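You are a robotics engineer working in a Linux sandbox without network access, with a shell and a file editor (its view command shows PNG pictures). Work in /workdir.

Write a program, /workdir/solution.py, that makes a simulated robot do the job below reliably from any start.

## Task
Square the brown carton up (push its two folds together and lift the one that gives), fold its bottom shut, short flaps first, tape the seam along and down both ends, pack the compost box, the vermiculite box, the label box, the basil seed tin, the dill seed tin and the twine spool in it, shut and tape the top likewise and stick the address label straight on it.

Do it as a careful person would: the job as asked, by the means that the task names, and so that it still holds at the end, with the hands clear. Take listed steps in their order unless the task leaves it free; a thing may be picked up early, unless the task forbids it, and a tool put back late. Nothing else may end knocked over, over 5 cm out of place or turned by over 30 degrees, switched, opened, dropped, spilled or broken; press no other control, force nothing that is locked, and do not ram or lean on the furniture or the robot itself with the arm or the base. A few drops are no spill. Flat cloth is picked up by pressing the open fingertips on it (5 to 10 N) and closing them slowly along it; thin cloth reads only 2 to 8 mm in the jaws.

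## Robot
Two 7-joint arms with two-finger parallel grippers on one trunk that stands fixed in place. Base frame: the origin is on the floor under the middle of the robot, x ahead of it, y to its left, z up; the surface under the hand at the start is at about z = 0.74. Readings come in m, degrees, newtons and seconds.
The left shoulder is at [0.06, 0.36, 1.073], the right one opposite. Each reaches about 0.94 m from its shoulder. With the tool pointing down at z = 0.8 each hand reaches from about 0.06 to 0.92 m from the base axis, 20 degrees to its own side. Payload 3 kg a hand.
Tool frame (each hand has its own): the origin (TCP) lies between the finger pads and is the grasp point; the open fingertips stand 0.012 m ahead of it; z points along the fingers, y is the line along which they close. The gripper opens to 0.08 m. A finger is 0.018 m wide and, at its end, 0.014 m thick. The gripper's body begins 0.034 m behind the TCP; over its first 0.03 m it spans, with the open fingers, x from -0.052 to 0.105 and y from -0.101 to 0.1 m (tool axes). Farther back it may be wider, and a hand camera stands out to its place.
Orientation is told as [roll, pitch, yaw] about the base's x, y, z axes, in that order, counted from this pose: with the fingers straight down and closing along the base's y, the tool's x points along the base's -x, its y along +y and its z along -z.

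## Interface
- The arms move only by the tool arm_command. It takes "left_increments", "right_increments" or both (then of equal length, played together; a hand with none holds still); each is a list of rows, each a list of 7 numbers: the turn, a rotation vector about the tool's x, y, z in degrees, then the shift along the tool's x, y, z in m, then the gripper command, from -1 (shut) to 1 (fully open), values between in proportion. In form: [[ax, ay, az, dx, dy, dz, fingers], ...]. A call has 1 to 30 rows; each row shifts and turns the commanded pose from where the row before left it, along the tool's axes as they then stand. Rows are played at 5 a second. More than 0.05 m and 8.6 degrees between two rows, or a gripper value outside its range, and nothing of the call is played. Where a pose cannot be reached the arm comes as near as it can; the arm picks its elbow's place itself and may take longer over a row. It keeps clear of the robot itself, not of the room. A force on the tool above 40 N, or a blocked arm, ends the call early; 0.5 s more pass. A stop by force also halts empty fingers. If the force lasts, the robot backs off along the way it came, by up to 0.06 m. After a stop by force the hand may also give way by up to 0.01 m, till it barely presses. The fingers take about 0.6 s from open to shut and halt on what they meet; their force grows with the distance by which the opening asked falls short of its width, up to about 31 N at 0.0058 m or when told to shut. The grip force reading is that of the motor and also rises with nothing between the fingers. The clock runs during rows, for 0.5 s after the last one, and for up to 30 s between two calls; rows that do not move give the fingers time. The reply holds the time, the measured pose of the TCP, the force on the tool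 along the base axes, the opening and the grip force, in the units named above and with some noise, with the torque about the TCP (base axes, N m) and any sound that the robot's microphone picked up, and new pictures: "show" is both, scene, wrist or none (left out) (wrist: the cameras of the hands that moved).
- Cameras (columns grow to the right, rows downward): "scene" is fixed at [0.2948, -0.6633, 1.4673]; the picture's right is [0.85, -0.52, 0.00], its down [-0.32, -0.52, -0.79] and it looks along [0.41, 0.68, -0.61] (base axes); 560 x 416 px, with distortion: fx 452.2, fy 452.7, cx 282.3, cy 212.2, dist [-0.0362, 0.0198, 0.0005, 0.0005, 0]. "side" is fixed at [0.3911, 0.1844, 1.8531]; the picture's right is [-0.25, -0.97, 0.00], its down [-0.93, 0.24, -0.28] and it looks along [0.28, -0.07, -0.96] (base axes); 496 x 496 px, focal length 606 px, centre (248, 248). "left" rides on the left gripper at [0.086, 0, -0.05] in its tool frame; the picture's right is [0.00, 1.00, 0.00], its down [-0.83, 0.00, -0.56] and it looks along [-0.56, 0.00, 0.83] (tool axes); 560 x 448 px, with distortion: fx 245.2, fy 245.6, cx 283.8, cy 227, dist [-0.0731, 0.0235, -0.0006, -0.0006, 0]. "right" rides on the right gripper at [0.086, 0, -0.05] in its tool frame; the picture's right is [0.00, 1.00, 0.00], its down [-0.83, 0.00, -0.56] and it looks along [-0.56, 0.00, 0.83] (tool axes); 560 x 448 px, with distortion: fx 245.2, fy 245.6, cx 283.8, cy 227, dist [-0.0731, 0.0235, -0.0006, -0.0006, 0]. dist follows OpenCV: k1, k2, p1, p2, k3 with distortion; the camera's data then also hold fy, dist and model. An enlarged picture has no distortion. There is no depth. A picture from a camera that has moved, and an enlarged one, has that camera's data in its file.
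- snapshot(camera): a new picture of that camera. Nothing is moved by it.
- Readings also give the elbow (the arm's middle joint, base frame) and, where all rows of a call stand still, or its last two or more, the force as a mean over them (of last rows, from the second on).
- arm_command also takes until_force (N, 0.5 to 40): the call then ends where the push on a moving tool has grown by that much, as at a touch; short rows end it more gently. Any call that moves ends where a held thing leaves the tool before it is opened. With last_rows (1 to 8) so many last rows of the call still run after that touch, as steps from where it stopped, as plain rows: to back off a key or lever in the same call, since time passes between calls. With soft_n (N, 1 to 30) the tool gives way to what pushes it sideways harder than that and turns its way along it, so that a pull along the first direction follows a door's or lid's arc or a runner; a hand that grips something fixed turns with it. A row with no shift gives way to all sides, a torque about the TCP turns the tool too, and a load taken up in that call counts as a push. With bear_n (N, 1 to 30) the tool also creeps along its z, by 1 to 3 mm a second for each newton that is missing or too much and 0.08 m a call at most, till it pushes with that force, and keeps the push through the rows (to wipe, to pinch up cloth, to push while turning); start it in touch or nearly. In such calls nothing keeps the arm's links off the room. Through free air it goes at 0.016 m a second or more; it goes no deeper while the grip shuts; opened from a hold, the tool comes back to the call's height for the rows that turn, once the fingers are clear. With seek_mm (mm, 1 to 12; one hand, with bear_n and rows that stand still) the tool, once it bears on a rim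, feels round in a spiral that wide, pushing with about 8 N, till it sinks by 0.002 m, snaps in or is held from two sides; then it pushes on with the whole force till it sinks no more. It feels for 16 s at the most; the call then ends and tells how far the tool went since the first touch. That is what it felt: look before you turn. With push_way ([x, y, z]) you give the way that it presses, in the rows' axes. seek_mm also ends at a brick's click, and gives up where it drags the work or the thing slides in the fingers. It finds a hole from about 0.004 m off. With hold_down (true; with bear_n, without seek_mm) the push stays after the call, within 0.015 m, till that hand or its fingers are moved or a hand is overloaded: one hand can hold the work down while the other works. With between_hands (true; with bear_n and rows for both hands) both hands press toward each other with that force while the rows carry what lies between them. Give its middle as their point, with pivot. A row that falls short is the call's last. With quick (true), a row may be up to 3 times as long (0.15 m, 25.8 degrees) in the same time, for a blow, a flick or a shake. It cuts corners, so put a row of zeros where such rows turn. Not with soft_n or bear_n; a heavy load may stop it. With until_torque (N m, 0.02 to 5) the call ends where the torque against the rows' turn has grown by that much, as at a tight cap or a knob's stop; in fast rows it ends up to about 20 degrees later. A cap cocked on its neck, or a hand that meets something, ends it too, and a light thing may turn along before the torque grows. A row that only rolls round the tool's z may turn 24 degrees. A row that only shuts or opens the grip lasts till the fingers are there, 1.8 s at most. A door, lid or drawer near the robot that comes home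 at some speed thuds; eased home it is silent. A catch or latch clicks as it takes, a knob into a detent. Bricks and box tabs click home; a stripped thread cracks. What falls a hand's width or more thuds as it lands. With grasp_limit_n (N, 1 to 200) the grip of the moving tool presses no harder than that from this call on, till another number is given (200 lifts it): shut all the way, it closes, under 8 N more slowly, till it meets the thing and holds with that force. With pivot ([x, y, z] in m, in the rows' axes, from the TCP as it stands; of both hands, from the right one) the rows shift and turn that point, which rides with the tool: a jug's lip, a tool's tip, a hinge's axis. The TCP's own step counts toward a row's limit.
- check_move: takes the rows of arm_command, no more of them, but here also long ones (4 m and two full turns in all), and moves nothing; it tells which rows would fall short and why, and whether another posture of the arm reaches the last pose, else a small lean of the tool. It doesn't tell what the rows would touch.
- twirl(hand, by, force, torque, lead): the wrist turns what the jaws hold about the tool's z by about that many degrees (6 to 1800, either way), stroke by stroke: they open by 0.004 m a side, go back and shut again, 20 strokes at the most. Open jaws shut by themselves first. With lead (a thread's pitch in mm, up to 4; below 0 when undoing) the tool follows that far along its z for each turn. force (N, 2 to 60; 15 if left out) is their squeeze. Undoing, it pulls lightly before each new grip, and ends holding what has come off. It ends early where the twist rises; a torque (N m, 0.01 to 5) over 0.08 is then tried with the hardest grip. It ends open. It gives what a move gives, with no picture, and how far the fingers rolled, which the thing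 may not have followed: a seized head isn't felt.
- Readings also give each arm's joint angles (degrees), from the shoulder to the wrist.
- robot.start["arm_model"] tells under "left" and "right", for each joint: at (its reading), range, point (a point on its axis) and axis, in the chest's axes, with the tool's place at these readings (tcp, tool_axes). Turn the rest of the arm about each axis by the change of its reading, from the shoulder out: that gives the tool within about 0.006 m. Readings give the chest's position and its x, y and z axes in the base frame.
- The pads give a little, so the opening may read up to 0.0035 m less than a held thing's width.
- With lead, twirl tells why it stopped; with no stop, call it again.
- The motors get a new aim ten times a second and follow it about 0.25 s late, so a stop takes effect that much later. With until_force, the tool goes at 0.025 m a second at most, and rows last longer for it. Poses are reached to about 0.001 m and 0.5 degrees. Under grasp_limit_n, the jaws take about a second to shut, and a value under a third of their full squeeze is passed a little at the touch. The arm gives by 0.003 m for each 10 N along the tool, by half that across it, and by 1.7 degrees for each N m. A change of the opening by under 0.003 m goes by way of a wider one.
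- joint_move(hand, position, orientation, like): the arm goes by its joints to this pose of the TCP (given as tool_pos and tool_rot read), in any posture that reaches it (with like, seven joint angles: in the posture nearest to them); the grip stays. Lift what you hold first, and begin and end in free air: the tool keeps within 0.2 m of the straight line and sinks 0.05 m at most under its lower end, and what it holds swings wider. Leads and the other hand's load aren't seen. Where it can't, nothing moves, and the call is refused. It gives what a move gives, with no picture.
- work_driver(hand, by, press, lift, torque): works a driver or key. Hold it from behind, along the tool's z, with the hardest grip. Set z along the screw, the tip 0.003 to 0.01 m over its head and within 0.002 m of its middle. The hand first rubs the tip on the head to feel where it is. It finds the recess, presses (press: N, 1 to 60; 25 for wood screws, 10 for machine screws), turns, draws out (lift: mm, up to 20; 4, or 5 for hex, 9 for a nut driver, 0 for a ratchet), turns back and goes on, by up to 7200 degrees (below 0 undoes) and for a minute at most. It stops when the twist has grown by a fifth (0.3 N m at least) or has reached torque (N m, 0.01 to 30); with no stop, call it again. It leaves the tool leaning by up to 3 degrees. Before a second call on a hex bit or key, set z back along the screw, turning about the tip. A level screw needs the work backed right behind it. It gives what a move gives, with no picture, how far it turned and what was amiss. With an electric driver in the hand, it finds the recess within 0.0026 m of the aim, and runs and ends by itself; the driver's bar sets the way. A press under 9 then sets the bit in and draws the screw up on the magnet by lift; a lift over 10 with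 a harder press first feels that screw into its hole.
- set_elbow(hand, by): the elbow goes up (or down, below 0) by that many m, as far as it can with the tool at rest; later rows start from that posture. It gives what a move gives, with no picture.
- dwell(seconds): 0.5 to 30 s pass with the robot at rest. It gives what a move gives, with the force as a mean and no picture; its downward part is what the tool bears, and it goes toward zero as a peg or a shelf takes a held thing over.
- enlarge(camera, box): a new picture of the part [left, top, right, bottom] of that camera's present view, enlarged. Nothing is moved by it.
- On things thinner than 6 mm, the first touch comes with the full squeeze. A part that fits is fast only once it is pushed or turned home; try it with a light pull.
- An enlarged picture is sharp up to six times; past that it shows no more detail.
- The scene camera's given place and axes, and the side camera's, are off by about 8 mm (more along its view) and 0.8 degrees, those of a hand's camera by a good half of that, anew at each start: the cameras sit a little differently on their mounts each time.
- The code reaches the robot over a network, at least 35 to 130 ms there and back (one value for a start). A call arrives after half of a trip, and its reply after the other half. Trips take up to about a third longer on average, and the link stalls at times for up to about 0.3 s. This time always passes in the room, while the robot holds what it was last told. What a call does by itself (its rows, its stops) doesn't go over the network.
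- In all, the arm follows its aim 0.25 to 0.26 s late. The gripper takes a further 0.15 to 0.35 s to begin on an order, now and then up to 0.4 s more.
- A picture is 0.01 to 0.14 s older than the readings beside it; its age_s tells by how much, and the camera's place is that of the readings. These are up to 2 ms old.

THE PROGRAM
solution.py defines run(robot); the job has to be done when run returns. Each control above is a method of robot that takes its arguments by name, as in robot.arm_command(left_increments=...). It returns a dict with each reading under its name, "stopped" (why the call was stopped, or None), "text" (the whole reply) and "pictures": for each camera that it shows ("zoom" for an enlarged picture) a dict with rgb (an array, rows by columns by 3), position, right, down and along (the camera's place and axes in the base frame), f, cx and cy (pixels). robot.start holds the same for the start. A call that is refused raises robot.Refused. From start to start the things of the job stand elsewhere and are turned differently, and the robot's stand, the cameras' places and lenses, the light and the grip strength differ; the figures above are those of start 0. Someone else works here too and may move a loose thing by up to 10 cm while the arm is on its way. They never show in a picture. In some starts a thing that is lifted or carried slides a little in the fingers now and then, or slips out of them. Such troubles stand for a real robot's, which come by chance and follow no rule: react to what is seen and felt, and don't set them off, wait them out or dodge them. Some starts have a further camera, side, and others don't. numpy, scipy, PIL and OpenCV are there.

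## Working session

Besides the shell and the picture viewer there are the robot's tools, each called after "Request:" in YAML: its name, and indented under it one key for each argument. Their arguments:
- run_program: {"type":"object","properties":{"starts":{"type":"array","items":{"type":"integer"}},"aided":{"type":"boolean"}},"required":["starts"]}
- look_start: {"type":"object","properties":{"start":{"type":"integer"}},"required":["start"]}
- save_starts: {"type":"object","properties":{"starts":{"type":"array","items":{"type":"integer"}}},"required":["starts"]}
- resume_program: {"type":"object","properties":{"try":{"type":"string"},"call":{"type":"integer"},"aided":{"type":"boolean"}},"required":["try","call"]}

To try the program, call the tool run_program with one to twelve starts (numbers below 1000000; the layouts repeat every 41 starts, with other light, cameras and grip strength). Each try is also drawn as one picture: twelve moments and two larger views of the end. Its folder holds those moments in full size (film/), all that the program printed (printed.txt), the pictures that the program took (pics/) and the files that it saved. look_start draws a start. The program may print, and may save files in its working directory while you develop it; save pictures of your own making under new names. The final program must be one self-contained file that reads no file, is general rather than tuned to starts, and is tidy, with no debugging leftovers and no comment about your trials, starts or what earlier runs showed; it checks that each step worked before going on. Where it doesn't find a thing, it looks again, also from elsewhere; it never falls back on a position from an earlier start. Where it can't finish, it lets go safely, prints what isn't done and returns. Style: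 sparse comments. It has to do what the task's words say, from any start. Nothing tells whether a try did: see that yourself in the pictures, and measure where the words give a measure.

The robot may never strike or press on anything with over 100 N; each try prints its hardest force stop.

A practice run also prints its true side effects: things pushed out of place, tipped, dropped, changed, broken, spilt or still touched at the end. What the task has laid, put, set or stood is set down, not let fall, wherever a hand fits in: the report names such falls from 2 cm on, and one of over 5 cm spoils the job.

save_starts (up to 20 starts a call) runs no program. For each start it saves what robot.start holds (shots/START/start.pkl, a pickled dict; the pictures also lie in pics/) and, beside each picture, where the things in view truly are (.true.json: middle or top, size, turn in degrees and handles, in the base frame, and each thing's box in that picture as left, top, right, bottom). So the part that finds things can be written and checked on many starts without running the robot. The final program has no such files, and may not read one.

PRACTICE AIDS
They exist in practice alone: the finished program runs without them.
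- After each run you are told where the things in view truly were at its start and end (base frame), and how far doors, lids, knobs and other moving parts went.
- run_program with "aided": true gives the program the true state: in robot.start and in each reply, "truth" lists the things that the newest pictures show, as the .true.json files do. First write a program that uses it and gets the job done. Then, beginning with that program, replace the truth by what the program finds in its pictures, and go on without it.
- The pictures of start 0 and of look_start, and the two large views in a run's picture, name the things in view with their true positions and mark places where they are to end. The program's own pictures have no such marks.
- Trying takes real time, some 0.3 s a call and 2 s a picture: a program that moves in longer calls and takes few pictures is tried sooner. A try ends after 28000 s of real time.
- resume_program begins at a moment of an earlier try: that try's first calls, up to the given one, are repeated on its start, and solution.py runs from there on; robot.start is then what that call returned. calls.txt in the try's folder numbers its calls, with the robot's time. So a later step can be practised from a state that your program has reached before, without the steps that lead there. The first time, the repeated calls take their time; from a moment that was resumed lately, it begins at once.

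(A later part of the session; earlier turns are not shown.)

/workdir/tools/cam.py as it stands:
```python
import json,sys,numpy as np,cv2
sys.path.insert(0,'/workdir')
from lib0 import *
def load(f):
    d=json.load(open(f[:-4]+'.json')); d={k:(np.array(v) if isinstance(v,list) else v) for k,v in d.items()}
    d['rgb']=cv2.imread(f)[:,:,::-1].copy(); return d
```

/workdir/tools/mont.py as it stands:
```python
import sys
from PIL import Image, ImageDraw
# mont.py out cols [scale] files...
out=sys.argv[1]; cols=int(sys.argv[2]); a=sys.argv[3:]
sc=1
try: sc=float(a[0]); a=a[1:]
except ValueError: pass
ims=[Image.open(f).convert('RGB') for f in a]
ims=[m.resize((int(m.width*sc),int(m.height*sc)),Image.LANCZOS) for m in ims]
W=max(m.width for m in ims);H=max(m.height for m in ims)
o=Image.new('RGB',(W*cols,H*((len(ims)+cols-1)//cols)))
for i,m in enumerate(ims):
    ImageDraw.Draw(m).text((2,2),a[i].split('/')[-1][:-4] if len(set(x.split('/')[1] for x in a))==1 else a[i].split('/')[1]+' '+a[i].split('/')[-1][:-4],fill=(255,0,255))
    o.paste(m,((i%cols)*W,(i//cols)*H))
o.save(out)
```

View /workdir/tmp/a.png

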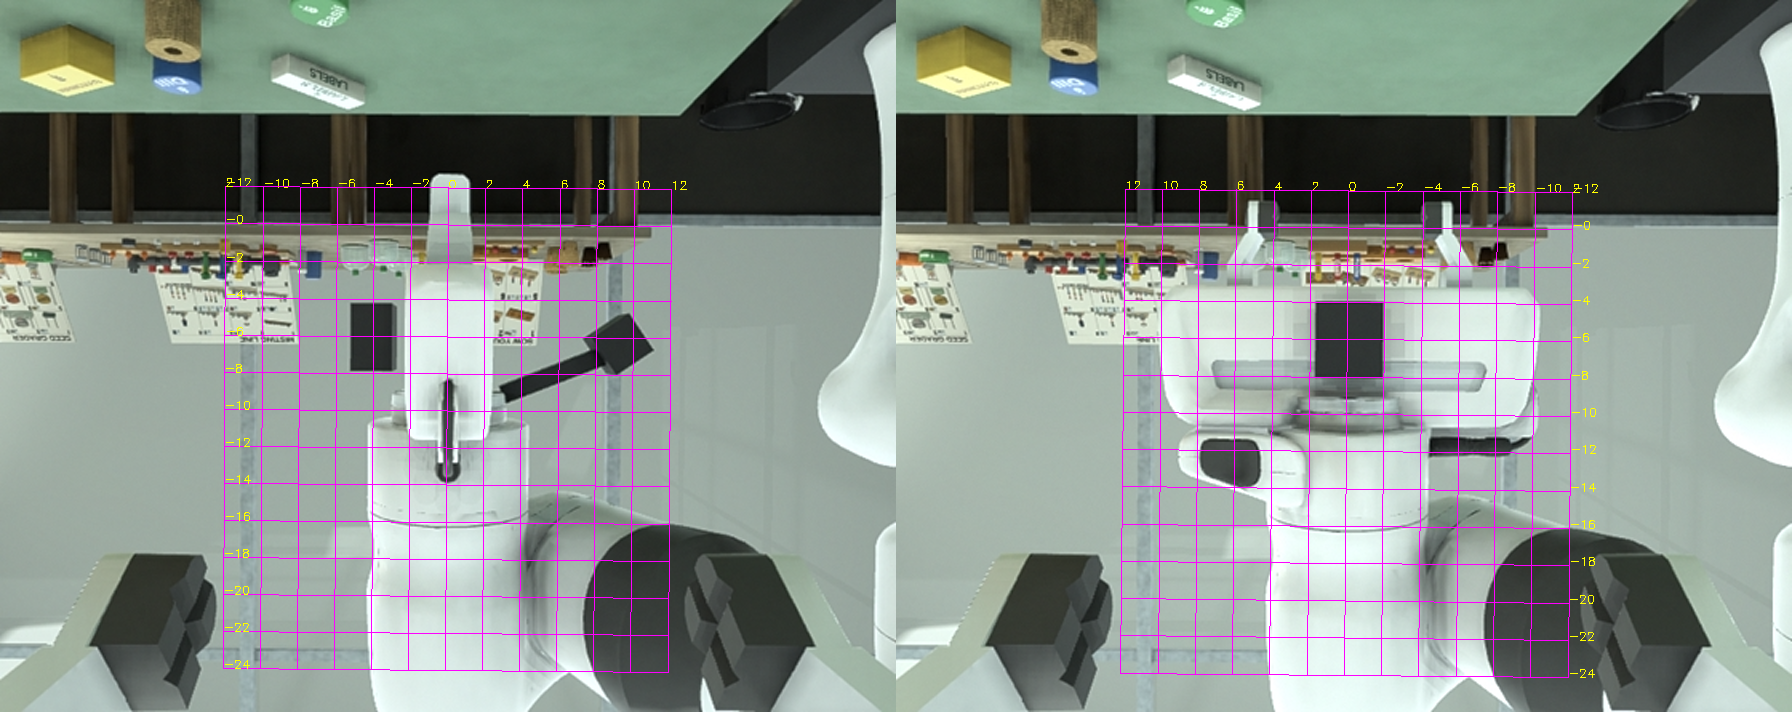

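```bash
cd /workdir
cat > lib0.py <<'E'
import math
import numpy as np
import cv2
from scipy.spatial.transform import Rotation as Rot

R0 = np.diag([-1.0, 1.0, -1.0])
X,Y,Z=np.eye(3)
def V(*a): return np.array(a, float)
def unit(v):
    v=np.asarray(v,float); return v/np.linalg.norm(v)
def rpy(r,p,y): return Rot.from_euler('xyz',[r,p,y],degrees=True).as_matrix()@R0
def rot(axis,deg): return Rot.from_rotvec(unit(axis)*math.radians(deg)).as_matrix()
def frame(z,y):
    z=unit(z); y=np.asarray(y,float); y=unit(y-z*(y@z)); return np.column_stack([np.cross(y,z),y,z])
def framex(z,x):
    z=unit(z); x=np.asarray(x,float); x=unit(x-z*(x@z)); return np.column_stack([x,np.cross(z,x),z])
def cos(a): return math.cos(math.radians(a))
def sin(a): return math.sin(math.radians(a))
def gap(w): return float(np.clip(w/0.04-1,-1,1))
HANDS=('left','right')
class Bot:
    def __init__(s,robot):
        s.r=robot; s.last=robot.start
        s.grip={h:(gap(s.last[h+'_finger_gap']) if s.last[h+'_gripper_force']<3 else -1.0) for h in HANDS}
        s.cmd={}
        for h in HANDS: s.sync(h)
    def pos(s,h): return V(*s.last[h+'_tool_pos'])
    def ori(s,h): return rpy(*s.last[h+'_tool_rot'])
    def force(s,h): return V(*s.last[h+'_contact_force'])
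    def sync(s,h):
        R=s.ori(h); f=R.T@s.force(h)
        give=R@(f*V(0.00015,0.00015,0.0003)) if np.linalg.norm(f)>2.5 else 0
        s.cmd[h]=(s.pos(h)-give,R)
    def rows(s,h,way,step=0.04,turn=8.0):
        p,R=s.cmd[h]; out=[]
        for w in way:
            q,Q=w[0],w[1]
            if len(w)>2 and w[2] is not None: s.grip[h]=w[2]
            q=p if q is None else np.asarray(q,float); Q=R if Q is None else Q
            rv=Rot.from_matrix(R.T@Q).as_rotvec()
            n=max(1,math.ceil(max(np.linalg.norm(q-p)/step,np.degrees(np.linalg.norm(rv))/turn)-1e-6))
            d=(q-p)/n
            for i in range(n):
                out.append([*np.degrees(rv/n),*(R.T@d),s.grip[h]])
                R=R@Rot.from_rotvec(rv/n).as_matrix()
            p=q
        s.cmd[h]=(p,R)
        return [[float(x) for x in r] for r in out]
    def go(s,step=0.04,turn=8.0,left=None,right=None,hold=0,**kw):
        rr={h:s.rows(h,w,step,turn) for h,w in (('left',left),('right',right)) if w}
        n=max(len(x) for x in rr.values())+hold
        for h in rr: rr[h]+=[[0,0,0,0,0,0,s.grip[h]]]*(n-len(rr[h]))
        odd=False
        for i in range(0,n,30):
            k=dict(kw)
            if i+30<n: k.pop('show',None)
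            s.last=s.r.arm_command(**{h+'_increments':x[i:i+30] for h,x in rr.items()},**k)
            t=short(s)
            if t and not (kw.get('until_force') and 'as was asked' in t[0]): print('   !',t)
            if s.last['stopped']: odd=True; break
        for h in rr:
            err=np.linalg.norm(s.pos(h)-s.cmd[h][0])
            if odd or 'bear_n' in kw or 'soft_n' in kw: s.sync(h)
            elif err>0.004+0.0004*np.linalg.norm(s.force(h)):
                print('   ! off',h,round(err,4)); s.sync(h)
        return s.last
    def say(s,tag='',hs=HANDS):
        l=s.last
        print(tag,'t',l['t'],*[f"| {h[0]} {np.round(l[h+'_tool_pos'],3).tolist()} F{l[h+'_contact_force']} g{l[h+'_finger_gap']}" for h in hs])

CAM=V(0.086,0,-0.05); CAX=np.array([[0,-0.827,-0.5623],[1,0,0],[0,-0.5623,0.827]])
def campose(eye,target,right):
    a=unit(np.asarray(target)-eye); r=np.asarray(right,float); r=unit(r-a*(r@a)); d=np.cross(a,r)
    R=np.column_stack([r,d,a])@CAX.T
    U,_,W=np.linalg.svd(R); R=U@W
    return eye-R@CAM,R
def project(pic,P):
    P=np.atleast_2d(P)-pic['position']
    x=P@pic['right']/(P@pic['along']); y=P@pic['down']/(P@pic['along'])
    if 'dist' in pic:
        k1,k2,p1,p2,k3=pic['dist']; r2=x*x+y*y; g=1+k1*r2+k2*r2*r2+k3*r2**3
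        x,y=x*g+2*p1*x*y+p2*(r2+2*x*x),y*g+p1*(r2+2*y*y)+2*p2*x*y
    return np.stack([pic['cx']+pic['f']*x,pic['cy']+pic.get('fy',pic['f'])*y],-1)
def zoom(b,cam,P,half):
    pic=b.last['pictures'].get(cam) or b.r.start['pictures'].get(cam) or b.r.snapshot(camera=cam)['pictures'][cam]
    u,v=project(pic,P)[0]; H,W=pic['rgb'].shape[:2]
    u=min(max(u,half),W-half); v=min(max(v,half),H-half)
    return b.r.enlarge(camera=cam,box=[int(u-half),int(v-half),int(u+half),int(v+half)])
def tr(b,snap=None):
    t=b.last.get('truth') if snap is None else (b.r.snapshot(camera=snap)['truth'] if isinstance(snap,str) else snap['truth'])
    out=[]
    for x in t or []:
        n=x['name']
        if n=='brown carton': out.append(f"C{x['centre']} yaw{x['yaw']} tilt{x['tilt']}")
        elif 'now' in x: out.append(''.join(w[0] for w in n.split()[2:])+f"={x['now']:.0f}")
    print('   truth',' '.join(sorted(out)))
    return {x['name']:x for x in t or []}
def short(b):
    l=b.last
    return [x for x in l['text'].split('\n') if not any(x.startswith(k) for k in('t:','left_','right_','chest','right joints','left joints'))]
def flat_truth(T):
    c=T['brown carton']; u=V(cos(c['yaw']),sin(c['yaw']),0)
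    return V(*c['centre'][:2],0.74)+0.075*u,u
E
cat > exp.py <<'E'
def run(robot):
    b=Bot(robot)
    c,u=flat_truth(tr(b))
    S=V(0.42,0,0.74)
    g=gap(0.06)
    def ends(c,u,z): return dict(left=[(c-0.12*u+Z*z,framex(-Z,-u),g)],right=[(c+0.12*u+Z*z,framex(-Z,u),g)])
    b.go(**ends(c,u,0.15)); b.go(**ends(c,u,0.035))
    for h in HANDS:
        b.go(**{h:[(b.cmd[h][0]-0.02*Z,None)]},until_force=4); b.say('touch')
    z={h:b.pos(h)[2]-0.74-0.003 for h in HANDS}
    b.go(left=ends(c,u,z['left'])['left'],right=ends(c,u,z['right'])['right'],hold=2); b.say('press')
    b.go(left=ends(S,-Y,z['left'])['left'],right=ends(S,-Y,z['right'])['right'],step=0.02); b.say('drag')
    b.go(**ends(S,-Y,0.06))
    c,u=flat_truth(tr(b,'side')); print(c,u)
    v=np.cross(Z,u); A=c-0.18*u; B=c+0.18*u
    def lean(out,a): return framex(-Z*cos(a)-out*sin(a),out)
    def at(p,R): return p-R@V(-0.009,0,0.012),R
    RA=lean(-u,15); RB=lean(u,10)
    b.go(left=[at(A-0.012*u+0.04*Z,RA),at(A-0.012*u+0.004*Z,RA)],right=[at(B+0.012*u+0.04*Z,RB),at(B+0.012*u+0.004*Z,RB)],step=0.02); b.say('down')
    b.go(left=[at(A-0.001*u+0.004*Z,RA)])
    b.go(right=[at(B-0.012*u+0.004*Z,RB)],until_force=6); b.say('pushed')
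    zoom(b,'side',B,60)
E
cat lib0.py exp.py > solution.py
```

```text
(no output)
```

Request:
run_program:
  starts: [0]
  aided: true

```text
start 0: the program ran to its end; ended at 18 s after 12 calls; force stops 2, the hardest at 40 N; side effects: kit carton right is still touched; kit carton left is still touched; picture: runs/008_start0/film.png
truly, at the start (base frame, m): brown carton middle [0.634, 0.004, 0.742], turned -86.0 degrees; compost box middle [0.635, 0.193, 0.76], turned 109.0 degrees; brown carton inside top [0.589, 0.001, 0.818], turned -86.0 degrees; vermiculite box middle [0.852, 0.389, 0.758], turned -154.0 degrees; label box middle [0.634, 0.453, 0.75], turned -50.0 degrees; basil seed tin middle [0.6, 0.285, 0.752], turned -125.0 degrees; dill seed tin middle [0.766, 0.424, 0.752], turned 13.0 degrees; twine spool middle [0.725, 0.318, 0.76], turned -132.0 degrees; address label middle [0.89, -0.315, 0.815], turned -108.0 degrees; brown carton back wall middle [0.644, -0.146, 0.751], turned to 178.0 degrees (shut 90.0, open 0.0); brown carton back bottom flap middle [0.555, -0.151, 0.751], turned to 0.0 degrees (shut 90.0, open 0.0); brown carton right wall middle [0.646, -0.176, 0.744], turned to 2.0 degrees (shut 90.0, open 0.0); brown carton right bottom flap middle [0.561, -0.181, 0.744], turned to -0.0 degrees (shut 90.0, open 0.0); brown carton back top flap middle [0.732, -0.14, 0.751], turned to 0.0 degrees (shut 90.0, open 0.0); brown carton right top flap middle [0.73, -0.17, 0.744], turned to -0.0 degrees (shut 90.0, open 0.0); brown carton front bottom flap middle [0.545, -0.002, 0.742], turned to 0.0 degrees (shut 90.0, open 0.0)
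truly, at the end (base frame, m): brown carton middle [0.426, 0.078, 0.742], turned -90.0 degrees; compost box middle [0.632, 0.201, 0.76], turned 101.0 degrees; vermiculite box middle [0.852, 0.389, 0.758], turned -154.0 degrees; label box middle [0.634, 0.453, 0.75], turned -50.0 degrees; basil seed tin middle [0.6, 0.285, 0.752], turned -125.0 degrees; dill seed tin middle [0.766, 0.424, 0.752], turned 13.0 degrees; twine spool middle [0.725, 0.318, 0.76], turned -132.0 degrees; address label middle [0.89, -0.315, 0.815], turned -108.0 degrees; brown carton right wall middle [0.427, -0.102, 0.744], turned to 2.0 degrees (shut 90.0, open 0.0); brown carton left wall middle [0.426, 0.108, 0.749], turned to 2.0 degrees (shut 90.0, open 0.0); brown carton back wall middle [0.427, -0.072, 0.751], turned to 178.0 degrees (shut 90.0, open 0.0); brown carton right bottom flap middle [0.342, -0.103, 0.744], turned to 0.0 degrees (shut 90.0, open 0.0); brown carton left bottom flap middle [0.341, 0.108, 0.749], turned to 0.0 degrees (shut 90.0, open 0.0); brown carton left top flap middle [0.511, 0.108, 0.749], turned to -0.0 degrees (shut 90.0, open 0.0); brown carton right top flap middle [0.512, -0.102, 0.744], turned to 0.0 degrees (shut 90.0, open 0.0); brown carton back bottom flap middle [0.338, -0.072, 0.751], turned to 0.0 degrees (shut 90.0, open 0.0)
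truly, parts that move: brown carton back wall turns from 90 (shut) to 0 (open) degrees: 178 at the start, 178 to 178 on the way, 178 at the end; brown carton back bottom flap turns from 90 (shut) to 0 (open) degrees: 0 at the start, 0 to 0 on the way, 0 at the end; brown carton right wall turns from 90 (shut) to 0 (open) degrees: 2 at the start, 2 to 2 on the way, 2 at the end; brown carton right bottom flap turns from 90 (shut) to 0 (open) degrees: -0 at the start, -0 to -0 on the way, 0 at the end; brown carton back top flap turns from 90 (shut) to 0 (open) degrees: 0 at the start, 0 to 0 on the way, 0 at the end; brown carton right top flap turns from 90 (shut) to 0 (open) degrees: -0 at the start, -0 to -0 on the way, 0 at the end; brown carton front bottom flap turns from 90 (shut) to 0 (open) degrees: 0 at the start, 0 to 0 on the way, 0 at the end; brown carton left wall turns from 90 (shut) to 0 (open) degrees: 2 at the start, 2 to 2 on the way, 2 at the end
   truth C[0.634, 0.004, 0.742] yaw-86.0 tilt0 bbf=0 btf=0 bw=178 fbf=0 rbf=-0 rtf=-0 rw=2
touch t 5.9 | l [0.631, 0.049, 0.762] F[-0.1, 0.5, 0.2] g0.06 | r [0.646, -0.19, 0.775] F[-0.1, 0.1, -1.4] g0.06
touch t 7.3 | l [0.631, 0.049, 0.762] F[-0.9, 1.4, 0.3] g0.06 | r [0.646, -0.191, 0.765] F[0.2, -0.3, 1.3] g0.06
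press t 8.5 | l [0.631, 0.049, 0.762] F[-1.1, 1.6, 5.2] g0.0603 | r [0.647, -0.19, 0.765] F[-2.9, -1.2, 8.3] g0.0603
drag t 11.6 | l [0.421, 0.119, 0.762] F[1.9, -0.7, 5.4] g0.0598 | r [0.422, -0.12, 0.765] F[3.5, -1.6, 7.4] g0.0598
   truth C[0.426, 0.074, 0.742] yaw-90.0 tilt0 bbf=0 bw=178 lbf=0 ltf=-0 lw=2 rbf=0 rw=2
[ 0.426 -0.001  0.74 ] [ 6.123234e-17 -1.000000e+00  0.000000e+00]
   ! ['stops so far: 1, the hardest at 40 N', 'stopped in row 7 (left hand): the force on the tool passed its limit at 40 N (the readings are from after the stop); the commanded pose is now the measured one']
down t 15.2 | l [0.427, 0.203, 0.754] F[1.6, 0.0, -0.2] g0.0599 | r [0.427, -0.204, 0.755] F[0.8, 0.0, -0.2] g0.0602
   ! ['stops so far: 2, the hardest at 40 N', 'stopped in row 1 (left hand): the force on the tool passed its limit at 40 N (the readings are from after the stop); the commanded pose is now the measured one']
   ! ['stops so far: 2, the hardest at 40 N', "stopped in row 1 (right hand): the force on the tool changed by as much as was asked; the commanded pose now lies on the row's line, as far along as the tool got"]
pushed t 18.2 | l [0.425, 0.194, 0.754] F[0.4, 1.6, 0.3] g0.06 | r [0.426, -0.188, 0.754] F[0.0, -1.3, 0.4] g0.0602
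```

```bash
cd /workdir; cat > exp.py <<'E'
def run(robot):
    b=Bot(robot)
    u=-Y; c=V(0.426,0.003,0.74)
    b.grip={'left':gap(.06),'right':gap(.06)}
    A=c-0.18*u; B=c+0.18*u
    def lean(out,a): return framex(-Z*cos(a)-out*sin(a),out)
    def at(p,R): return p-R@V(-0.009,0,0.012),R
    RA=lean(-u,0); RB=lean(u,0)
    b.go(left=[at(A-0.012*u+0.01*Z,RA),at(A-0.012*u+0.002*Z,RA)],right=[at(B+0.012*u+0.01*Z,RB),at(B+0.012*u+0.002*Z,RB)],step=0.01); b.say('down')
    b.go(left=[at(A-0.002*u+0.002*Z,RA)])
    b.go(right=[at(B-0.012*u+0.002*Z,RB)],until_force=6); b.say('pushed')
    pa=b.pos('left')+0.009*u; pb=b.pos('right')-0.009*u; print('len',(pb-pa)@u)
    pa[2]=pb[2]=0.742
    def arc(th,sq=0.0): return pb+0.15*((cos(th)-cos(2))*u+(sin(th)-sin(2))*Z)-sq*u
    b.go(right=[at(arc(2,0.003),RB)],hold=2); b.say('pre')
    for th in (6,12,20,30,45,60):
        a=max(0,th-30)*0.9
        b.go(right=[at(arc(th,0.003),RB)],left=[at(pa+0.018*sin(a)*Z,lean(-u,a))],step=0.008,turn=3,hold=3); b.say(f'th{th}'); tr(b,'side')
    for th in (50,40,30,20):
        b.go(right=[at(arc(th,0.003),RB)],step=0.008,turn=3,hold=3); b.say(f'th{th}'); tr(b,'side')
E
cat lib0.py exp.py > solution.py
```

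```text
(no output)
```

Request:
resume_program:
  try: "runs/008_start0"
  call: 12
  aided: true

```text
start 0: the program ran to its end; ended at 43 s after 24 calls; force stops 4, the hardest at 44 N; side effects: none; picture: runs/009_start0/film.png
truly, at the start (base frame, m): brown carton middle [0.634, 0.004, 0.742], turned -86.0 degrees; compost box middle [0.635, 0.193, 0.76], turned 109.0 degrees; brown carton inside top [0.589, 0.001, 0.818], turned -86.0 degrees; vermiculite box middle [0.852, 0.389, 0.758], turned -154.0 degrees; label box middle [0.634, 0.453, 0.75], turned -50.0 degrees; basil seed tin middle [0.6, 0.285, 0.752], turned -125.0 degrees; dill seed tin middle [0.766, 0.424, 0.752], turned 13.0 degrees; twine spool middle [0.725, 0.318, 0.76], turned -132.0 degrees; address label middle [0.89, -0.315, 0.815], turned -108.0 degrees; brown carton back wall middle [0.644, -0.146, 0.751], turned to 178.0 degrees (shut 90.0, open 0.0); brown carton back bottom flap middle [0.555, -0.151, 0.751], turned to 0.0 degrees (shut 90.0, open 0.0); brown carton right wall middle [0.646, -0.176, 0.744], turned to 2.0 degrees (shut 90.0, open 0.0); brown carton right bottom flap middle [0.561, -0.181, 0.744], turned to -0.0 degrees (shut 90.0, open 0.0); brown carton back top flap middle [0.732, -0.14, 0.751], turned to 0.0 degrees (shut 90.0, open 0.0); brown carton right top flap middle [0.73, -0.17, 0.744], turned to -0.0 degrees (shut 90.0, open 0.0); brown carton front bottom flap middle [0.545, -0.002, 0.742], turned to 0.0 degrees (shut 90.0, open 0.0)
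truly, at the end (base frame, m): brown carton middle [0.426, 0.094, 0.742], turned -90.0 degrees; compost box middle [0.632, 0.201, 0.76], turned 101.0 degrees; brown carton inside top [0.381, 0.093, 0.818], turned -90.0 degrees; vermiculite box middle [0.852, 0.389, 0.758], turned -154.0 degrees; label box middle [0.634, 0.453, 0.75], turned -50.0 degrees; basil seed tin middle [0.6, 0.285, 0.752], turned -125.0 degrees; dill seed tin middle [0.766, 0.424, 0.752], turned 13.0 degrees; twine spool middle [0.725, 0.318, 0.76], turned -132.0 degrees; address label middle [0.89, -0.315, 0.815], turned -108.0 degrees; brown carton left wall middle [0.426, 0.126, 0.761], turned to 11.9 degrees (shut 90.0, open 0.0); brown carton right wall middle [0.426, -0.085, 0.757], turned to 11.9 degrees (shut 90.0, open 0.0); brown carton left top flap middle [0.511, 0.126, 0.761], turned to -0.0 degrees (shut 90.0, open 0.0); brown carton left bottom flap middle [0.341, 0.125, 0.761], turned to 0.0 degrees (shut 90.0, open 0.0); brown carton back wall middle [0.426, -0.053, 0.777], turned to 168.1 degrees (shut 90.0, open 0.0); brown carton right bottom flap middle [0.341, -0.085, 0.757], turned to 0.0 degrees (shut 90.0, open 0.0); brown carton right top flap middle [0.511, -0.085, 0.757], turned to 0.0 degrees (shut 90.0, open 0.0)
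truly, parts that move: brown carton back wall turns from 90 (shut) to 0 (open) degrees: 178 at the start, 136.3 to 178 on the way, 168.1 at the end; brown carton back bottom flap turns from 90 (shut) to 0 (open) degrees: 0 at the start, 0 to 0 on the way, 0 at the end; brown carton right wall turns from 90 (shut) to 0 (open) degrees: 2 at the start, 2 to 43.7 on the way, 11.9 at the end; brown carton right bottom flap turns from 90 (shut) to 0 (open) degrees: -0 at the start, -0 to -0 on the way, 0 at the end; brown carton back top flap turns from 90 (shut) to 0 (open) degrees: 0 at the start, 0 to 0 on the way, 0 at the end; brown carton right top flap turns from 90 (shut) to 0 (open) degrees: -0 at the start, -0 to -0 on the way, 0 at the end; brown carton front bottom flap turns from 90 (shut) to 0 (open) degrees: 0 at the start, 0 to 0 on the way, 0 at the end; brown carton left wall turns from 90 (shut) to 0 (open) degrees: 2 at the start, 2 to 43.7 on the way, 11.9 at the end
3, 0.8] g0.06 | r [0.427, -0.18, 0.779] F[-0.6, -7.6, -0.1] g0.0603
   truth C[0.426, 0.083, 0.749] yaw-90.0 tilt4 bw=178 lbf=0 ltf=-0 lw=2 rbf=0 rtf=0 rw=2
   ! ['stops so far: 2, the hardest at 40 N']
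th20 t 28.7 | l [0.425, 0.198, 0.754] F[0.9, 12.8, 1.1] g0.06 | r [0.426, -0.176, 0.8] F[1.0, -14.2, 0.9] g0.0603
   truth C[0.426, 0.085, 0.755] yaw-90.0 tilt7 bw=178 lbf=0 ltf=-0 lw=2 rbf=0 rtf=0 rw=2
   ! ['stops so far: 2, the hardest at 40 N']
th30 t 30.8 | l [0.425, 0.202, 0.754] F[-0.2, 22.7, 2.1] g0.06 | r [0.426, -0.168, 0.824] F[0.0, -24.3, 3.7] g0.0603
   truth C[0.426, 0.089, 0.762] yaw-90.0 tilt11 bw=178 lbf=0 ltf=-0 lw=2 rbf=0 rtf=0 rw=2
   ! ['stops so far: 3, the hardest at 44 N', 'stopped in row 4 (right hand): the force on the tool passed its limit at 44 N (the readings are from after the stop); the commanded pose is now the measured one']
th45 t 32.4 | l [0.424, 0.207, 0.754] F[-0.1, 0.8, -0.3] g0.06 | r [0.426, -0.16, 0.842] F[-0.4, -2.0, 0.6] g0.0599
   truth C[0.425, 0.096, 0.767] yaw-89.0 tilt14 bw=178 lbf=0 ltf=-0 lw=2 rbf=0 rtf=0 rw=2
   ! ['stops so far: 4, the hardest at 44 N', 'stopped in row 5 (left hand): the force on the tool passed its limit at 40 N (the readings are from after the stop); the commanded pose is now the measured one']
th60 t 34.1 | l [0.426, 0.212, 0.754] F[-0.4, 2.1, 0.0] g0.06 | r [0.428, -0.145, 0.858] F[-0.1, -1.8, 0.8] g0.0599
   truth C[0.427, 0.094, 0.751] yaw-90.0 tilt5 bw=152 lbf=0 ltf=-0 lw=28 rbf=0 rtf=0 rw=28
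   ! ['stops so far: 4, the hardest at 44 N']
th50 t 36.1 | l [0.426, 0.212, 0.754] F[-0.8, 3.5, -0.4] g0.06 | r [0.425, -0.128, 0.863] F[0.0, -2.3, 0.7] g0.0599
   truth C[0.426, 0.094, 0.742] yaw-90.0 tilt0 bw=136 lbf=0 ltf=-0 lw=44 rbf=0 rtf=0 rw=44
   ! ['stops so far: 4, the hardest at 44 N']
th40 t 38.3 | l [0.426, 0.211, 0.754] F[0.4, -0.7, -1.0] g0.06 | r [0.425, -0.146, 0.845] F[0.8, 0.3, -0.8] g0.0599
   truth C[0.426, 0.094, 0.742] yaw-90.0 tilt0 bw=168 lbf=0 ltf=-0 lw=12 rbf=0 rtf=0 rw=12
   ! ['stops so far: 4, the hardest at 44 N']
th30 t 40.5 | l [0.426, 0.211, 0.754] F[-0.5, -1.3, -0.2] g0.06 | r [0.425, -0.16, 0.824] F[0.4, -0.8, 0.9] g0.0599
   truth C[0.426, 0.094, 0.742] yaw-90.0 tilt0 bw=168 lbf=0 ltf=-0 lw=12 rbf=0 rtf=0 rw=12
   ! ['stops so far: 4, the hardest at 44 N']
th20 t 42.6 | l [0.426, 0.211, 0.754] F[0.0, -0.1, -0.6] g0.06 | r [0.424, -0.172, 0.8] F[0.0, 0.7, 0.0] g0.0599
   truth C[0.426, 0.094, 0.742] yaw-90.0 tilt0 bw=168 lbf=0 ltf=-0 lw=12 rbf=0 rtf=0 rw=12
```

```bash
cd /workdir; grep -v 'stops so far' runs/009_start0/printed.txt | head -12; sed -i "s/'t:','left_','right_','chest'/'t:','left_','right_','stops so far','chest'/" lib0.py; ls runs/009_start0/film runs/009_start0/pics | tr '\n' ' '; python3 tools/mont.py tmp/a.png 3 0.8 $(ls runs/009_start0/film/*.png | sed -n '7,12p')
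```

```text
down t 19.6 | l [0.426, 0.204, 0.754] F[-0.6, -0.2, 0.1] g0.06 | r [0.426, -0.198, 0.755] F[-0.6, 0.2, 0.0] g0.06
pushed t 22.0 | l [0.426, 0.194, 0.754] F[-0.8, 2.2, 0.5] g0.06 | r [0.426, -0.184, 0.755] F[0.3, -1.9, 0.3] g0.06
len 0.3598
pre t 23.3 | l [0.426, 0.196, 0.754] F[0.6, 5.4, 1.3] g0.06 | r [0.426, -0.182, 0.754] F[-0.3, -6.5, 1.9] g0.0603
th6 t 24.9 | l [0.425, 0.196, 0.754] F[-0.9, 6.6, 0.4] g0.06 | r [0.426, -0.181, 0.764] F[-1.0, -6.0, -0.6] g0.0603
   truth C[0.426, 0.082, 0.744] yaw-90.0 tilt1 bw=178 lbf=0 ltf=-0 lw=2 rbf=0 rtf=0 rw=2
th12 t 26.7 | l [0.425, 0.196, 0.754] F[0.6, 8.3, 0.8] g0.06 | r [0.427, -0.18, 0.779] F[-0.6, -7.6, -0.1] g0.0603
   truth C[0.426, 0.083, 0.749] yaw-90.0 tilt4 bw=178 lbf=0 ltf=-0 lw=2 rbf=0 rtf=0 rw=2
th20 t 28.7 | l [0.425, 0.198, 0.754] F[0.9, 12.8, 1.1] g0.06 | r [0.426, -0.176, 0.8] F[1.0, -14.2, 0.9] g0.0603
   truth C[0.426, 0.085, 0.755] yaw-90.0 tilt7 bw=178 lbf=0 ltf=-0 lw=2 rbf=0 rtf=0 rw=2
th30 t 30.8 | l [0.425, 0.202, 0.754] F[-0.2, 22.7, 2.1] g0.06 | r [0.426, -0.168, 0.824] F[0.0, -24.3, 3.7] g0.0603
   truth C[0.426, 0.089, 0.762] yaw-90.0 tilt11 bw=178 lbf=0 ltf=-0 lw=2 rbf=0 rtf=0 rw=2
runs/009_start0/film: 00_0s.png 01_6s.png 02_6s.png 03_12s.png 04_18s.png 05_23s.png 06_23s.png 07_29s.png 08_34s.png 09_40s.png 10_40s.png 11_43s.png  runs/009_start0/pics: 016_zoom.json 016_zoom.png 023_side.json 023_side.png 025_side.json 025_side.png 028_side.json 028_side.png 030_side.json 030_side.png 032_side.json 032_side.png 035_side.json 035_side.png 037_side.json 037_side.png 039_side.json 039_side.png 042_side.json 042_side.png 044_side.json 044_side.png 
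```

View /workdir/runs/009_start0/film.png

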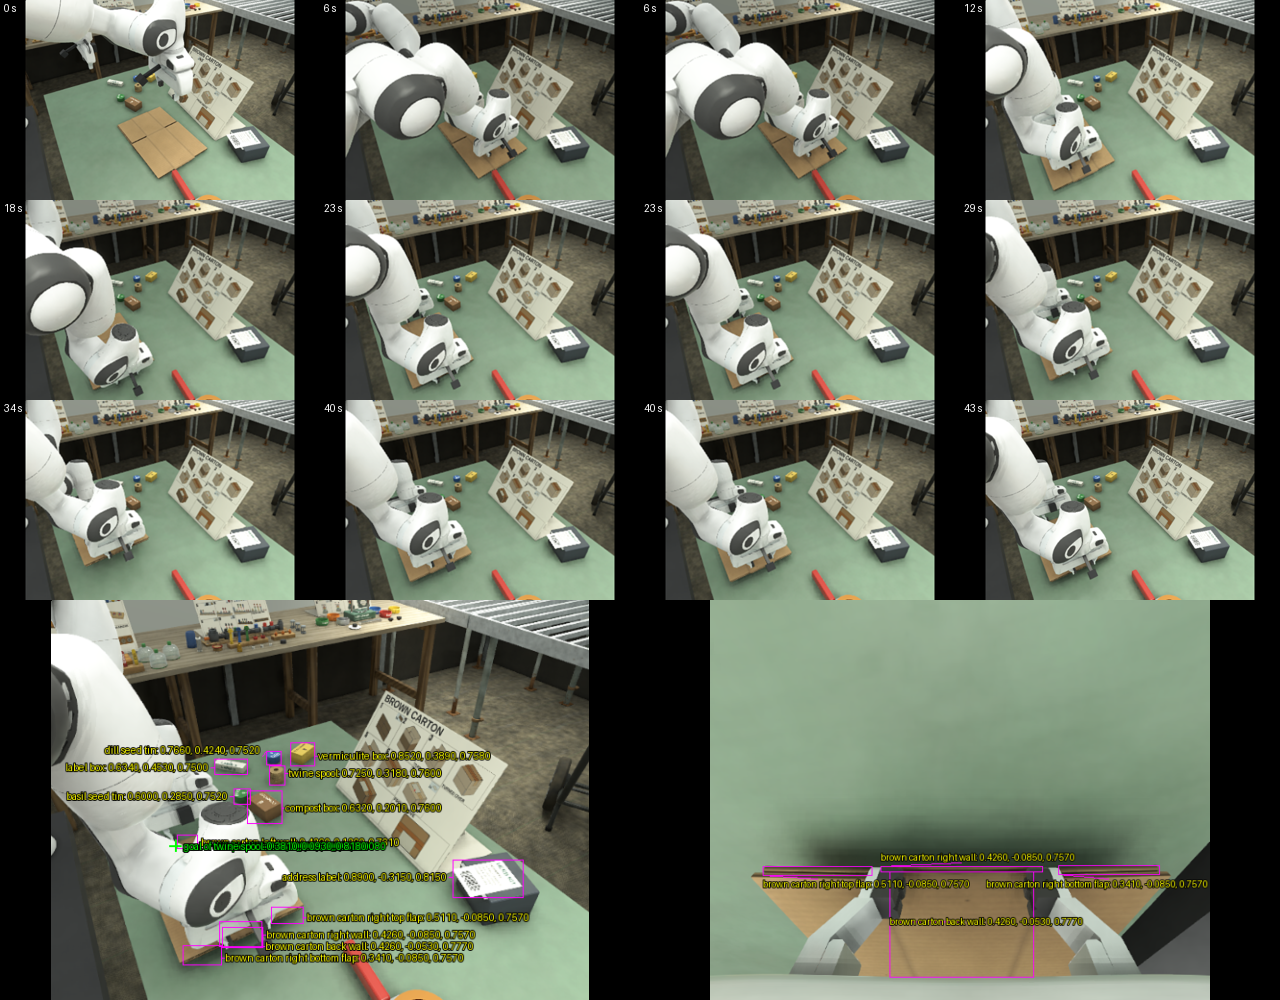

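```bash
cd /workdir; sed -i "s/={x\['now'\]:.0f}/={x['now']:.1f}/" lib0.py; cat >> lib0.py <<'E'
import builtins
_log=open('log.txt','w')
def print(*a): builtins.print(*a,file=_log,flush=True)
def lean(out,a): return framex(-Z*cos(a)-out*sin(a),out)
def at(p,R): return p-R@V(-0.009,0,0.012),R
E
cat > exp.py <<'E'
def run(robot):
    b=Bot(robot)
    u=-Y; c=V(0.426,0.003,0.74)
    b.grip={'left':gap(.06),'right':gap(.06)}
    A=c-0.18*u; B=c+0.18*u
    for la,lb,ha,hb in ((8,20,0.0035,0.009),):
        RA=lean(-u,la); RB=lean(u,lb)
        b.go(left=[at(A-0.012*u+0.015*Z,RA),at(A-0.012*u+ha*Z,RA)],right=[at(B+0.012*u+0.015*Z,RB),at(B+0.012*u+hb*Z,RB)],step=0.01); b.say('down')
        b.go(left=[at(A-0.002*u+ha*Z,RA)])
        b.go(right=[at(B-0.012*u+hb*Z,RB)],until_force=4); b.say('pushed')
        for i in range(4):
            b.go(right=[(b.cmd['right'][0]-0.002*u+0.002*Z,None)],hold=3); b.say('sq'); tr(b,'side')
        for i in range(6):
            b.go(right=[(b.cmd['right'][0]-0.001*u+0.008*Z,None)],hold=3); b.say('lift'); tr(b,'side')
E
cat lib0.py exp.py > solution.py
```

```text
(no output)
```

Request:
resume_program:
  try: "runs/008_start0"
  call: 12
  aided: true

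```text
start 0: the program ran to its end; ended at 38 s after 23 calls; force stops 0; side effects: kit carton is still touched; kit carton right is still touched; kit carton back is still touched; kit carton left is still touched; picture: runs/010_start0/film.png
truly, at the start (base frame, m): brown carton middle [0.634, 0.004, 0.742], turned -86.0 degrees; compost box middle [0.635, 0.193, 0.76], turned 109.0 degrees; brown carton inside top [0.589, 0.001, 0.818], turned -86.0 degrees; vermiculite box middle [0.852, 0.389, 0.758], turned -154.0 degrees; label box middle [0.634, 0.453, 0.75], turned -50.0 degrees; basil seed tin middle [0.6, 0.285, 0.752], turned -125.0 degrees; dill seed tin middle [0.766, 0.424, 0.752], turned 13.0 degrees; twine spool middle [0.725, 0.318, 0.76], turned -132.0 degrees; address label middle [0.89, -0.315, 0.815], turned -108.0 degrees; brown carton back wall middle [0.644, -0.146, 0.751], turned to 178.0 degrees (shut 90.0, open 0.0); brown carton back bottom flap middle [0.555, -0.151, 0.751], turned to 0.0 degrees (shut 90.0, open 0.0); brown carton right wall middle [0.646, -0.176, 0.744], turned to 2.0 degrees (shut 90.0, open 0.0); brown carton right bottom flap middle [0.561, -0.181, 0.744], turned to -0.0 degrees (shut 90.0, open 0.0); brown carton back top flap middle [0.732, -0.14, 0.751], turned to 0.0 degrees (shut 90.0, open 0.0); brown carton right top flap middle [0.73, -0.17, 0.744], turned to -0.0 degrees (shut 90.0, open 0.0); brown carton front bottom flap middle [0.545, -0.002, 0.742], turned to 0.0 degrees (shut 90.0, open 0.0)
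truly, at the end (base frame, m): brown carton middle [0.426, 0.083, 0.75], turned -90.0 degrees; compost box middle [0.632, 0.201, 0.76], turned 101.0 degrees; brown carton inside top [0.382, 0.089, 0.826], turned -90.0 degrees; vermiculite box middle [0.852, 0.389, 0.758], turned -154.0 degrees; label box middle [0.634, 0.453, 0.75], turned -50.0 degrees; basil seed tin middle [0.6, 0.285, 0.752], turned -125.0 degrees; dill seed tin middle [0.766, 0.424, 0.752], turned 13.0 degrees; twine spool middle [0.725, 0.318, 0.76], turned -132.0 degrees; address label middle [0.89, -0.315, 0.815], turned -108.0 degrees; brown carton left wall middle [0.426, 0.117, 0.768], turned to 13.5 degrees (shut 90.0, open 0.0); brown carton right wall middle [0.426, -0.093, 0.781], turned to 13.5 degrees (shut 90.0, open 0.0); brown carton back wall middle [0.426, -0.059, 0.799], turned to 166.5 degrees (shut 90.0, open 0.0); brown carton left bottom flap middle [0.341, 0.117, 0.768], turned to 0.0 degrees (shut 90.0, open 0.0); brown carton left top flap middle [0.511, 0.118, 0.769], turned to -0.0 degrees (shut 90.0, open 0.0); brown carton right bottom flap middle [0.341, -0.093, 0.781], turned to 0.0 degrees (shut 90.0, open 0.0); brown carton right top flap middle [0.511, -0.093, 0.781], turned to 0.0 degrees (shut 90.0, open 0.0)
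truly, parts that move: brown carton back wall turns from 90 (shut) to 0 (open) degrees: 178 at the start, 166.5 to 178 on the way, 166.5 at the end; brown carton back bottom flap turns from 90 (shut) to 0 (open) degrees: 0 at the start, 0 to 0 on the way, 0 at the end; brown carton right wall turns from 90 (shut) to 0 (open) degrees: 2 at the start, 2 to 13.5 on the way, 13.5 at the end; brown carton right bottom flap turns from 90 (shut) to 0 (open) degrees: -0 at the start, -0 to -0 on the way, 0 at the end; brown carton back top flap turns from 90 (shut) to 0 (open) degrees: 0 at the start, 0 to 0 on the way, 0 at the end; brown carton right top flap turns from 90 (shut) to 0 (open) degrees: -0 at the start, -0 to -0 on the way, 0 at the end; brown carton front bottom flap turns from 90 (shut) to 0 (open) degrees: 0 at the start, 0 to 0 on the way, 0 at the end; brown carton left wall turns from 90 (shut) to 0 (open) degrees: 2 at the start, 2 to 13.5 on the way, 13.5 at the end
```

```bash
cd /workdir; d=$(ls -d runs/* | tail -1); ls $d; cat $d/log.txt | sed 's/lbf.*lw/lw/; s/rbf.*//'
```

```text
calls.txt
film
film.png
log.txt
pics
printed.txt
solution.py
down t 19.8 | l [0.425, 0.205, 0.754] F[-0.8, -0.4, 0.2] g0.06 | r [0.426, -0.202, 0.757] F[-0.4, 0.0, 0.1] g0.06
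pushed t 22.2 | l [0.425, 0.196, 0.754] F[-0.7, 1.9, 0.5] g0.06 | r [0.426, -0.186, 0.758] F[0.2, -2.1, 0.0] g0.06
sq t 23.6 | l [0.426, 0.197, 0.754] F[0.5, 4.3, 1.0] g0.06 | r [0.426, -0.186, 0.76] F[-0.6, -4.5, -0.9] g0.06
   truth C[0.426, 0.082, 0.742] yaw-90.0 tilt0 bw=178.0 lw=2.0 
sq t 25.2 | l [0.426, 0.197, 0.755] F[-0.1, 5.9, 0.9] g0.06 | r [0.426, -0.184, 0.761] F[-0.2, -7.6, 0.3] g0.06
   truth C[0.426, 0.082, 0.743] yaw-90.0 tilt1 bw=178.0 lw=2.0 
sq t 26.8 | l [0.426, 0.198, 0.755] F[0.0, 7.1, 0.5] g0.06 | r [0.426, -0.184, 0.763] F[-0.3, -8.8, -0.4] g0.06
   truth C[0.426, 0.083, 0.743] yaw-90.0 tilt1 bw=178.0 lw=2.0 
sq t 28.4 | l [0.426, 0.199, 0.754] F[0.1, 10.6, 0.7] g0.06 | r [0.426, -0.182, 0.765] F[-0.5, -10.4, -0.3] g0.06
   truth C[0.426, 0.084, 0.742] yaw-90.0 tilt0 bw=175.1 lw=4.9 
lift t 29.9 | l [0.426, 0.199, 0.754] F[0.2, 10.6, 1.0] g0.06 | r [0.426, -0.181, 0.773] F[-0.1, -10.0, 0.0] g0.06
   truth C[0.426, 0.084, 0.742] yaw-90.0 tilt0 bw=172.0 lw=8.0 
lift t 31.5 | l [0.426, 0.199, 0.754] F[0.2, 10.5, 1.4] g0.06 | r [0.427, -0.18, 0.781] F[0.1, -11.0, 0.5] g0.06
   truth C[0.427, 0.084, 0.742] yaw-90.0 tilt0 bw=169.0 lw=11.0 
lift t 33.1 | l [0.426, 0.199, 0.754] F[-0.7, 10.6, 1.6] g0.06 | r [0.427, -0.179, 0.789] F[0.4, -9.7, 0.8] g0.06
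   truth C[0.427, 0.084, 0.743] yaw-90.0 tilt1 bw=167.8 lw=12.2 
lift t 34.6 | l [0.426, 0.199, 0.754] F[-0.6, 11.1, 1.1] g0.06 | r [0.426, -0.178, 0.798] F[0.2, -9.7, 0.9] g0.06
   truth C[0.426, 0.084, 0.745] yaw-90.0 tilt2 bw=167.3 lw=12.7 
lift t 36.2 | l [0.426, 0.199, 0.754] F[-0.5, 10.0, 1.4] g0.06 | r [0.426, -0.177, 0.805] F[-0.2, -9.1, 0.7] g0.06
   truth C[0.426, 0.084, 0.747] yaw-90.0 tilt3 bw=166.6 lw=13.4 
lift t 37.8 | l [0.426, 0.199, 0.754] F[0.3, 8.6, 0.2] g0.06 | r [0.426, -0.176, 0.814] F[-0.7, -8.1, 0.2] g0.06
   truth C[0.426, 0.083, 0.75] yaw-90.0 tilt4 bw=166.5 lw=13.5 
```

```bash
cd /workdir; cat > exp.py <<'E'
def run(robot):
    b=Bot(robot)
    u=-Y; c=V(0.426,0.003,0.74)
    b.grip={'left':gap(.06),'right':gap(.06)}
    A=c-0.18*u; B=c+0.18*u
    la,lb,ha,hb=8,20,0.0035,0.009
    RA=lean(-u,la); RB=lean(u,lb)
    b.go(left=[at(A-0.012*u+0.015*Z,RA),at(A-0.012*u+ha*Z,RA)],right=[at(B+0.012*u+0.015*Z,RB),at(B+0.012*u+hb*Z,RB)],step=0.01); b.say('down')
    b.go(left=[at(A-0.002*u+ha*Z,RA)])
    b.go(right=[at(B-0.012*u+hb*Z,RB)],until_force=4); b.say('pushed')
    pa=b.pos('left')+b.ori('left')@V(-0.009,0,0.012); pb=b.pos('right')+b.ori('right')@V(-0.009,0,0.012)
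    print('len',(pb-pa)@u,pa,pb)
    C=pa+0.21*u; C[2]=0.7435
    def poses(th,rho,sq,a,bb):
        A=C-0.21*(cos(rho)*u-sin(rho)*Z); B=C+0.15*(cos(th-rho)*u+sin(th-rho)*Z)
        d=unit(B-A)
        e=0.006*min(1,max(0,th-10)/30)
        pA,RA=at(A+d*sq/2,lean(-u,a)); pB,RB=at(B-d*sq/2,lean(u,bb))
        pA=pA+RA[:,2]*e; pB=pB+RB[:,2]*e
        low=min((pA+RA@V(s*0.009,0,0.012))[2] for s in(-1,1)); pA[2]+=max(0,0.741-low)
        return (pA,RA),(pB,RB)
    def move(seq,tag):
        P=[poses(*s) for s in seq]
        b.go(left=[p[0] for p in P],right=[p[1] for p in P],step=0.05,turn=8.5,hold=3); b.say(tag); tr(b,'side')
    move([(2.3,0,0.004,8,20),(3,0,0.008,8,20),(5,0,0.011,8,20),(7,0,0.011,8,20),(10,0,0.011,8,18)],'10')
    move([(t,0,0.010,8,18-(t-10)*0.9) for t in range(13,32,3)],'31')
    move([(t,(t-31)*0.5,0.008-0.0001*(t-31),8,0) for t in range(34,62,3)],'61')
    move([(t,(t-31)*0.5,0.004,8+(t-61)*.3,0) for t in range(64,92,3)],'91')
    move([(t,(t-31)*0.5,0.0,8+(t-61)*.3,0) for t in range(88,75,-3)],'76')
    move([(t,(t-31)*0.5,0.0,8+(t-61)*.3,0) for t in range(73,60,-3)],'61')
    move([(t,(t-31)*0.5,0.0,8,0) for t in range(58,45,-3)],'46')
    move([(t,(t-31)*0.5,0.0,8,0) for t in range(43,30,-3)],'31')
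E
cat lib0.py exp.py > solution.py
```

```text
(no output)
```

Request:
resume_program:
  try: "runs/008_start0"
  call: 12
  aided: true

```text
start 0: the program ran to its end; ended at 44 s after 19 calls; force stops 0; side effects: kit carton right is still touched; kit carton left is still touched; picture: runs/011_start0/film.png
truly, at the start (base frame, m): brown carton middle [0.634, 0.004, 0.742], turned -86.0 degrees; compost box middle [0.635, 0.193, 0.76], turned 109.0 degrees; brown carton inside top [0.589, 0.001, 0.818], turned -86.0 degrees; vermiculite box middle [0.852, 0.389, 0.758], turned -154.0 degrees; label box middle [0.634, 0.453, 0.75], turned -50.0 degrees; basil seed tin middle [0.6, 0.285, 0.752], turned -125.0 degrees; dill seed tin middle [0.766, 0.424, 0.752], turned 13.0 degrees; twine spool middle [0.725, 0.318, 0.76], turned -132.0 degrees; address label middle [0.89, -0.315, 0.815], turned -108.0 degrees; brown carton back wall middle [0.644, -0.146, 0.751], turned to 178.0 degrees (shut 90.0, open 0.0); brown carton back bottom flap middle [0.555, -0.151, 0.751], turned to 0.0 degrees (shut 90.0, open 0.0); brown carton right wall middle [0.646, -0.176, 0.744], turned to 2.0 degrees (shut 90.0, open 0.0); brown carton right bottom flap middle [0.561, -0.181, 0.744], turned to -0.0 degrees (shut 90.0, open 0.0); brown carton back top flap middle [0.732, -0.14, 0.751], turned to 0.0 degrees (shut 90.0, open 0.0); brown carton right top flap middle [0.73, -0.17, 0.744], turned to -0.0 degrees (shut 90.0, open 0.0); brown carton front bottom flap middle [0.545, -0.002, 0.742], turned to 0.0 degrees (shut 90.0, open 0.0)
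truly, at the end (base frame, m): brown carton middle [0.426, 0.08, 0.743], turned -90.0 degrees; compost box middle [0.632, 0.201, 0.76], turned 101.0 degrees; brown carton inside top [0.382, 0.079, 0.82], turned -90.0 degrees; vermiculite box middle [0.852, 0.389, 0.758], turned -154.0 degrees; label box middle [0.634, 0.453, 0.75], turned -50.0 degrees; basil seed tin middle [0.6, 0.285, 0.752], turned -125.0 degrees; dill seed tin middle [0.766, 0.424, 0.752], turned 13.0 degrees; twine spool middle [0.725, 0.318, 0.76], turned -132.0 degrees; address label middle [0.89, -0.315, 0.815], turned -108.0 degrees; brown carton left wall middle [0.426, 0.121, 0.786], turned to 30.8 degrees (shut 90.0, open 0.0); brown carton right wall middle [0.426, -0.091, 0.78], turned to 30.8 degrees (shut 90.0, open 0.0); brown carton back wall middle [0.426, -0.05, 0.822], turned to 149.2 degrees (shut 90.0, open 0.0); brown carton left bottom flap middle [0.341, 0.121, 0.786], turned to 0.0 degrees (shut 90.0, open 0.0); brown carton left top flap middle [0.511, 0.121, 0.786], turned to -0.0 degrees (shut 90.0, open 0.0); brown carton right bottom flap middle [0.342, -0.091, 0.78], turned to 0.0 degrees (shut 90.0, open 0.0); brown carton right top flap middle [0.511, -0.091, 0.78], turned to 0.0 degrees (shut 90.0, open 0.0)
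truly, parts that move: brown carton back wall turns from 90 (shut) to 0 (open) degrees: 178 at the start, 88.8 to 178 on the way, 149.2 at the end; brown carton back bottom flap turns from 90 (shut) to 0 (open) degrees: 0 at the start, 0 to 0 on the way, 0 at the end; brown carton right wall turns from 90 (shut) to 0 (open) degrees: 2 at the start, 2 to 91.2 on the way, 30.8 at the end; brown carton right bottom flap turns from 90 (shut) to 0 (open) degrees: -0 at the start, -0 to -0 on the way, 0 at the end; brown carton back top flap turns from 90 (shut) to 0 (open) degrees: 0 at the start, 0 to 0 on the way, 0 at the end; brown carton right top flap turns from 90 (shut) to 0 (open) degrees: -0 at the start, -0 to -0 on the way, 0 at the end; brown carton front bottom flap turns from 90 (shut) to 0 (open) degrees: 0 at the start, 0 to 0 on the way, 0 at the end; brown carton left wall turns from 90 (shut) to 0 (open) degrees: 2 at the start, 2 to 91.2 on the way, 30.8 at the end
```

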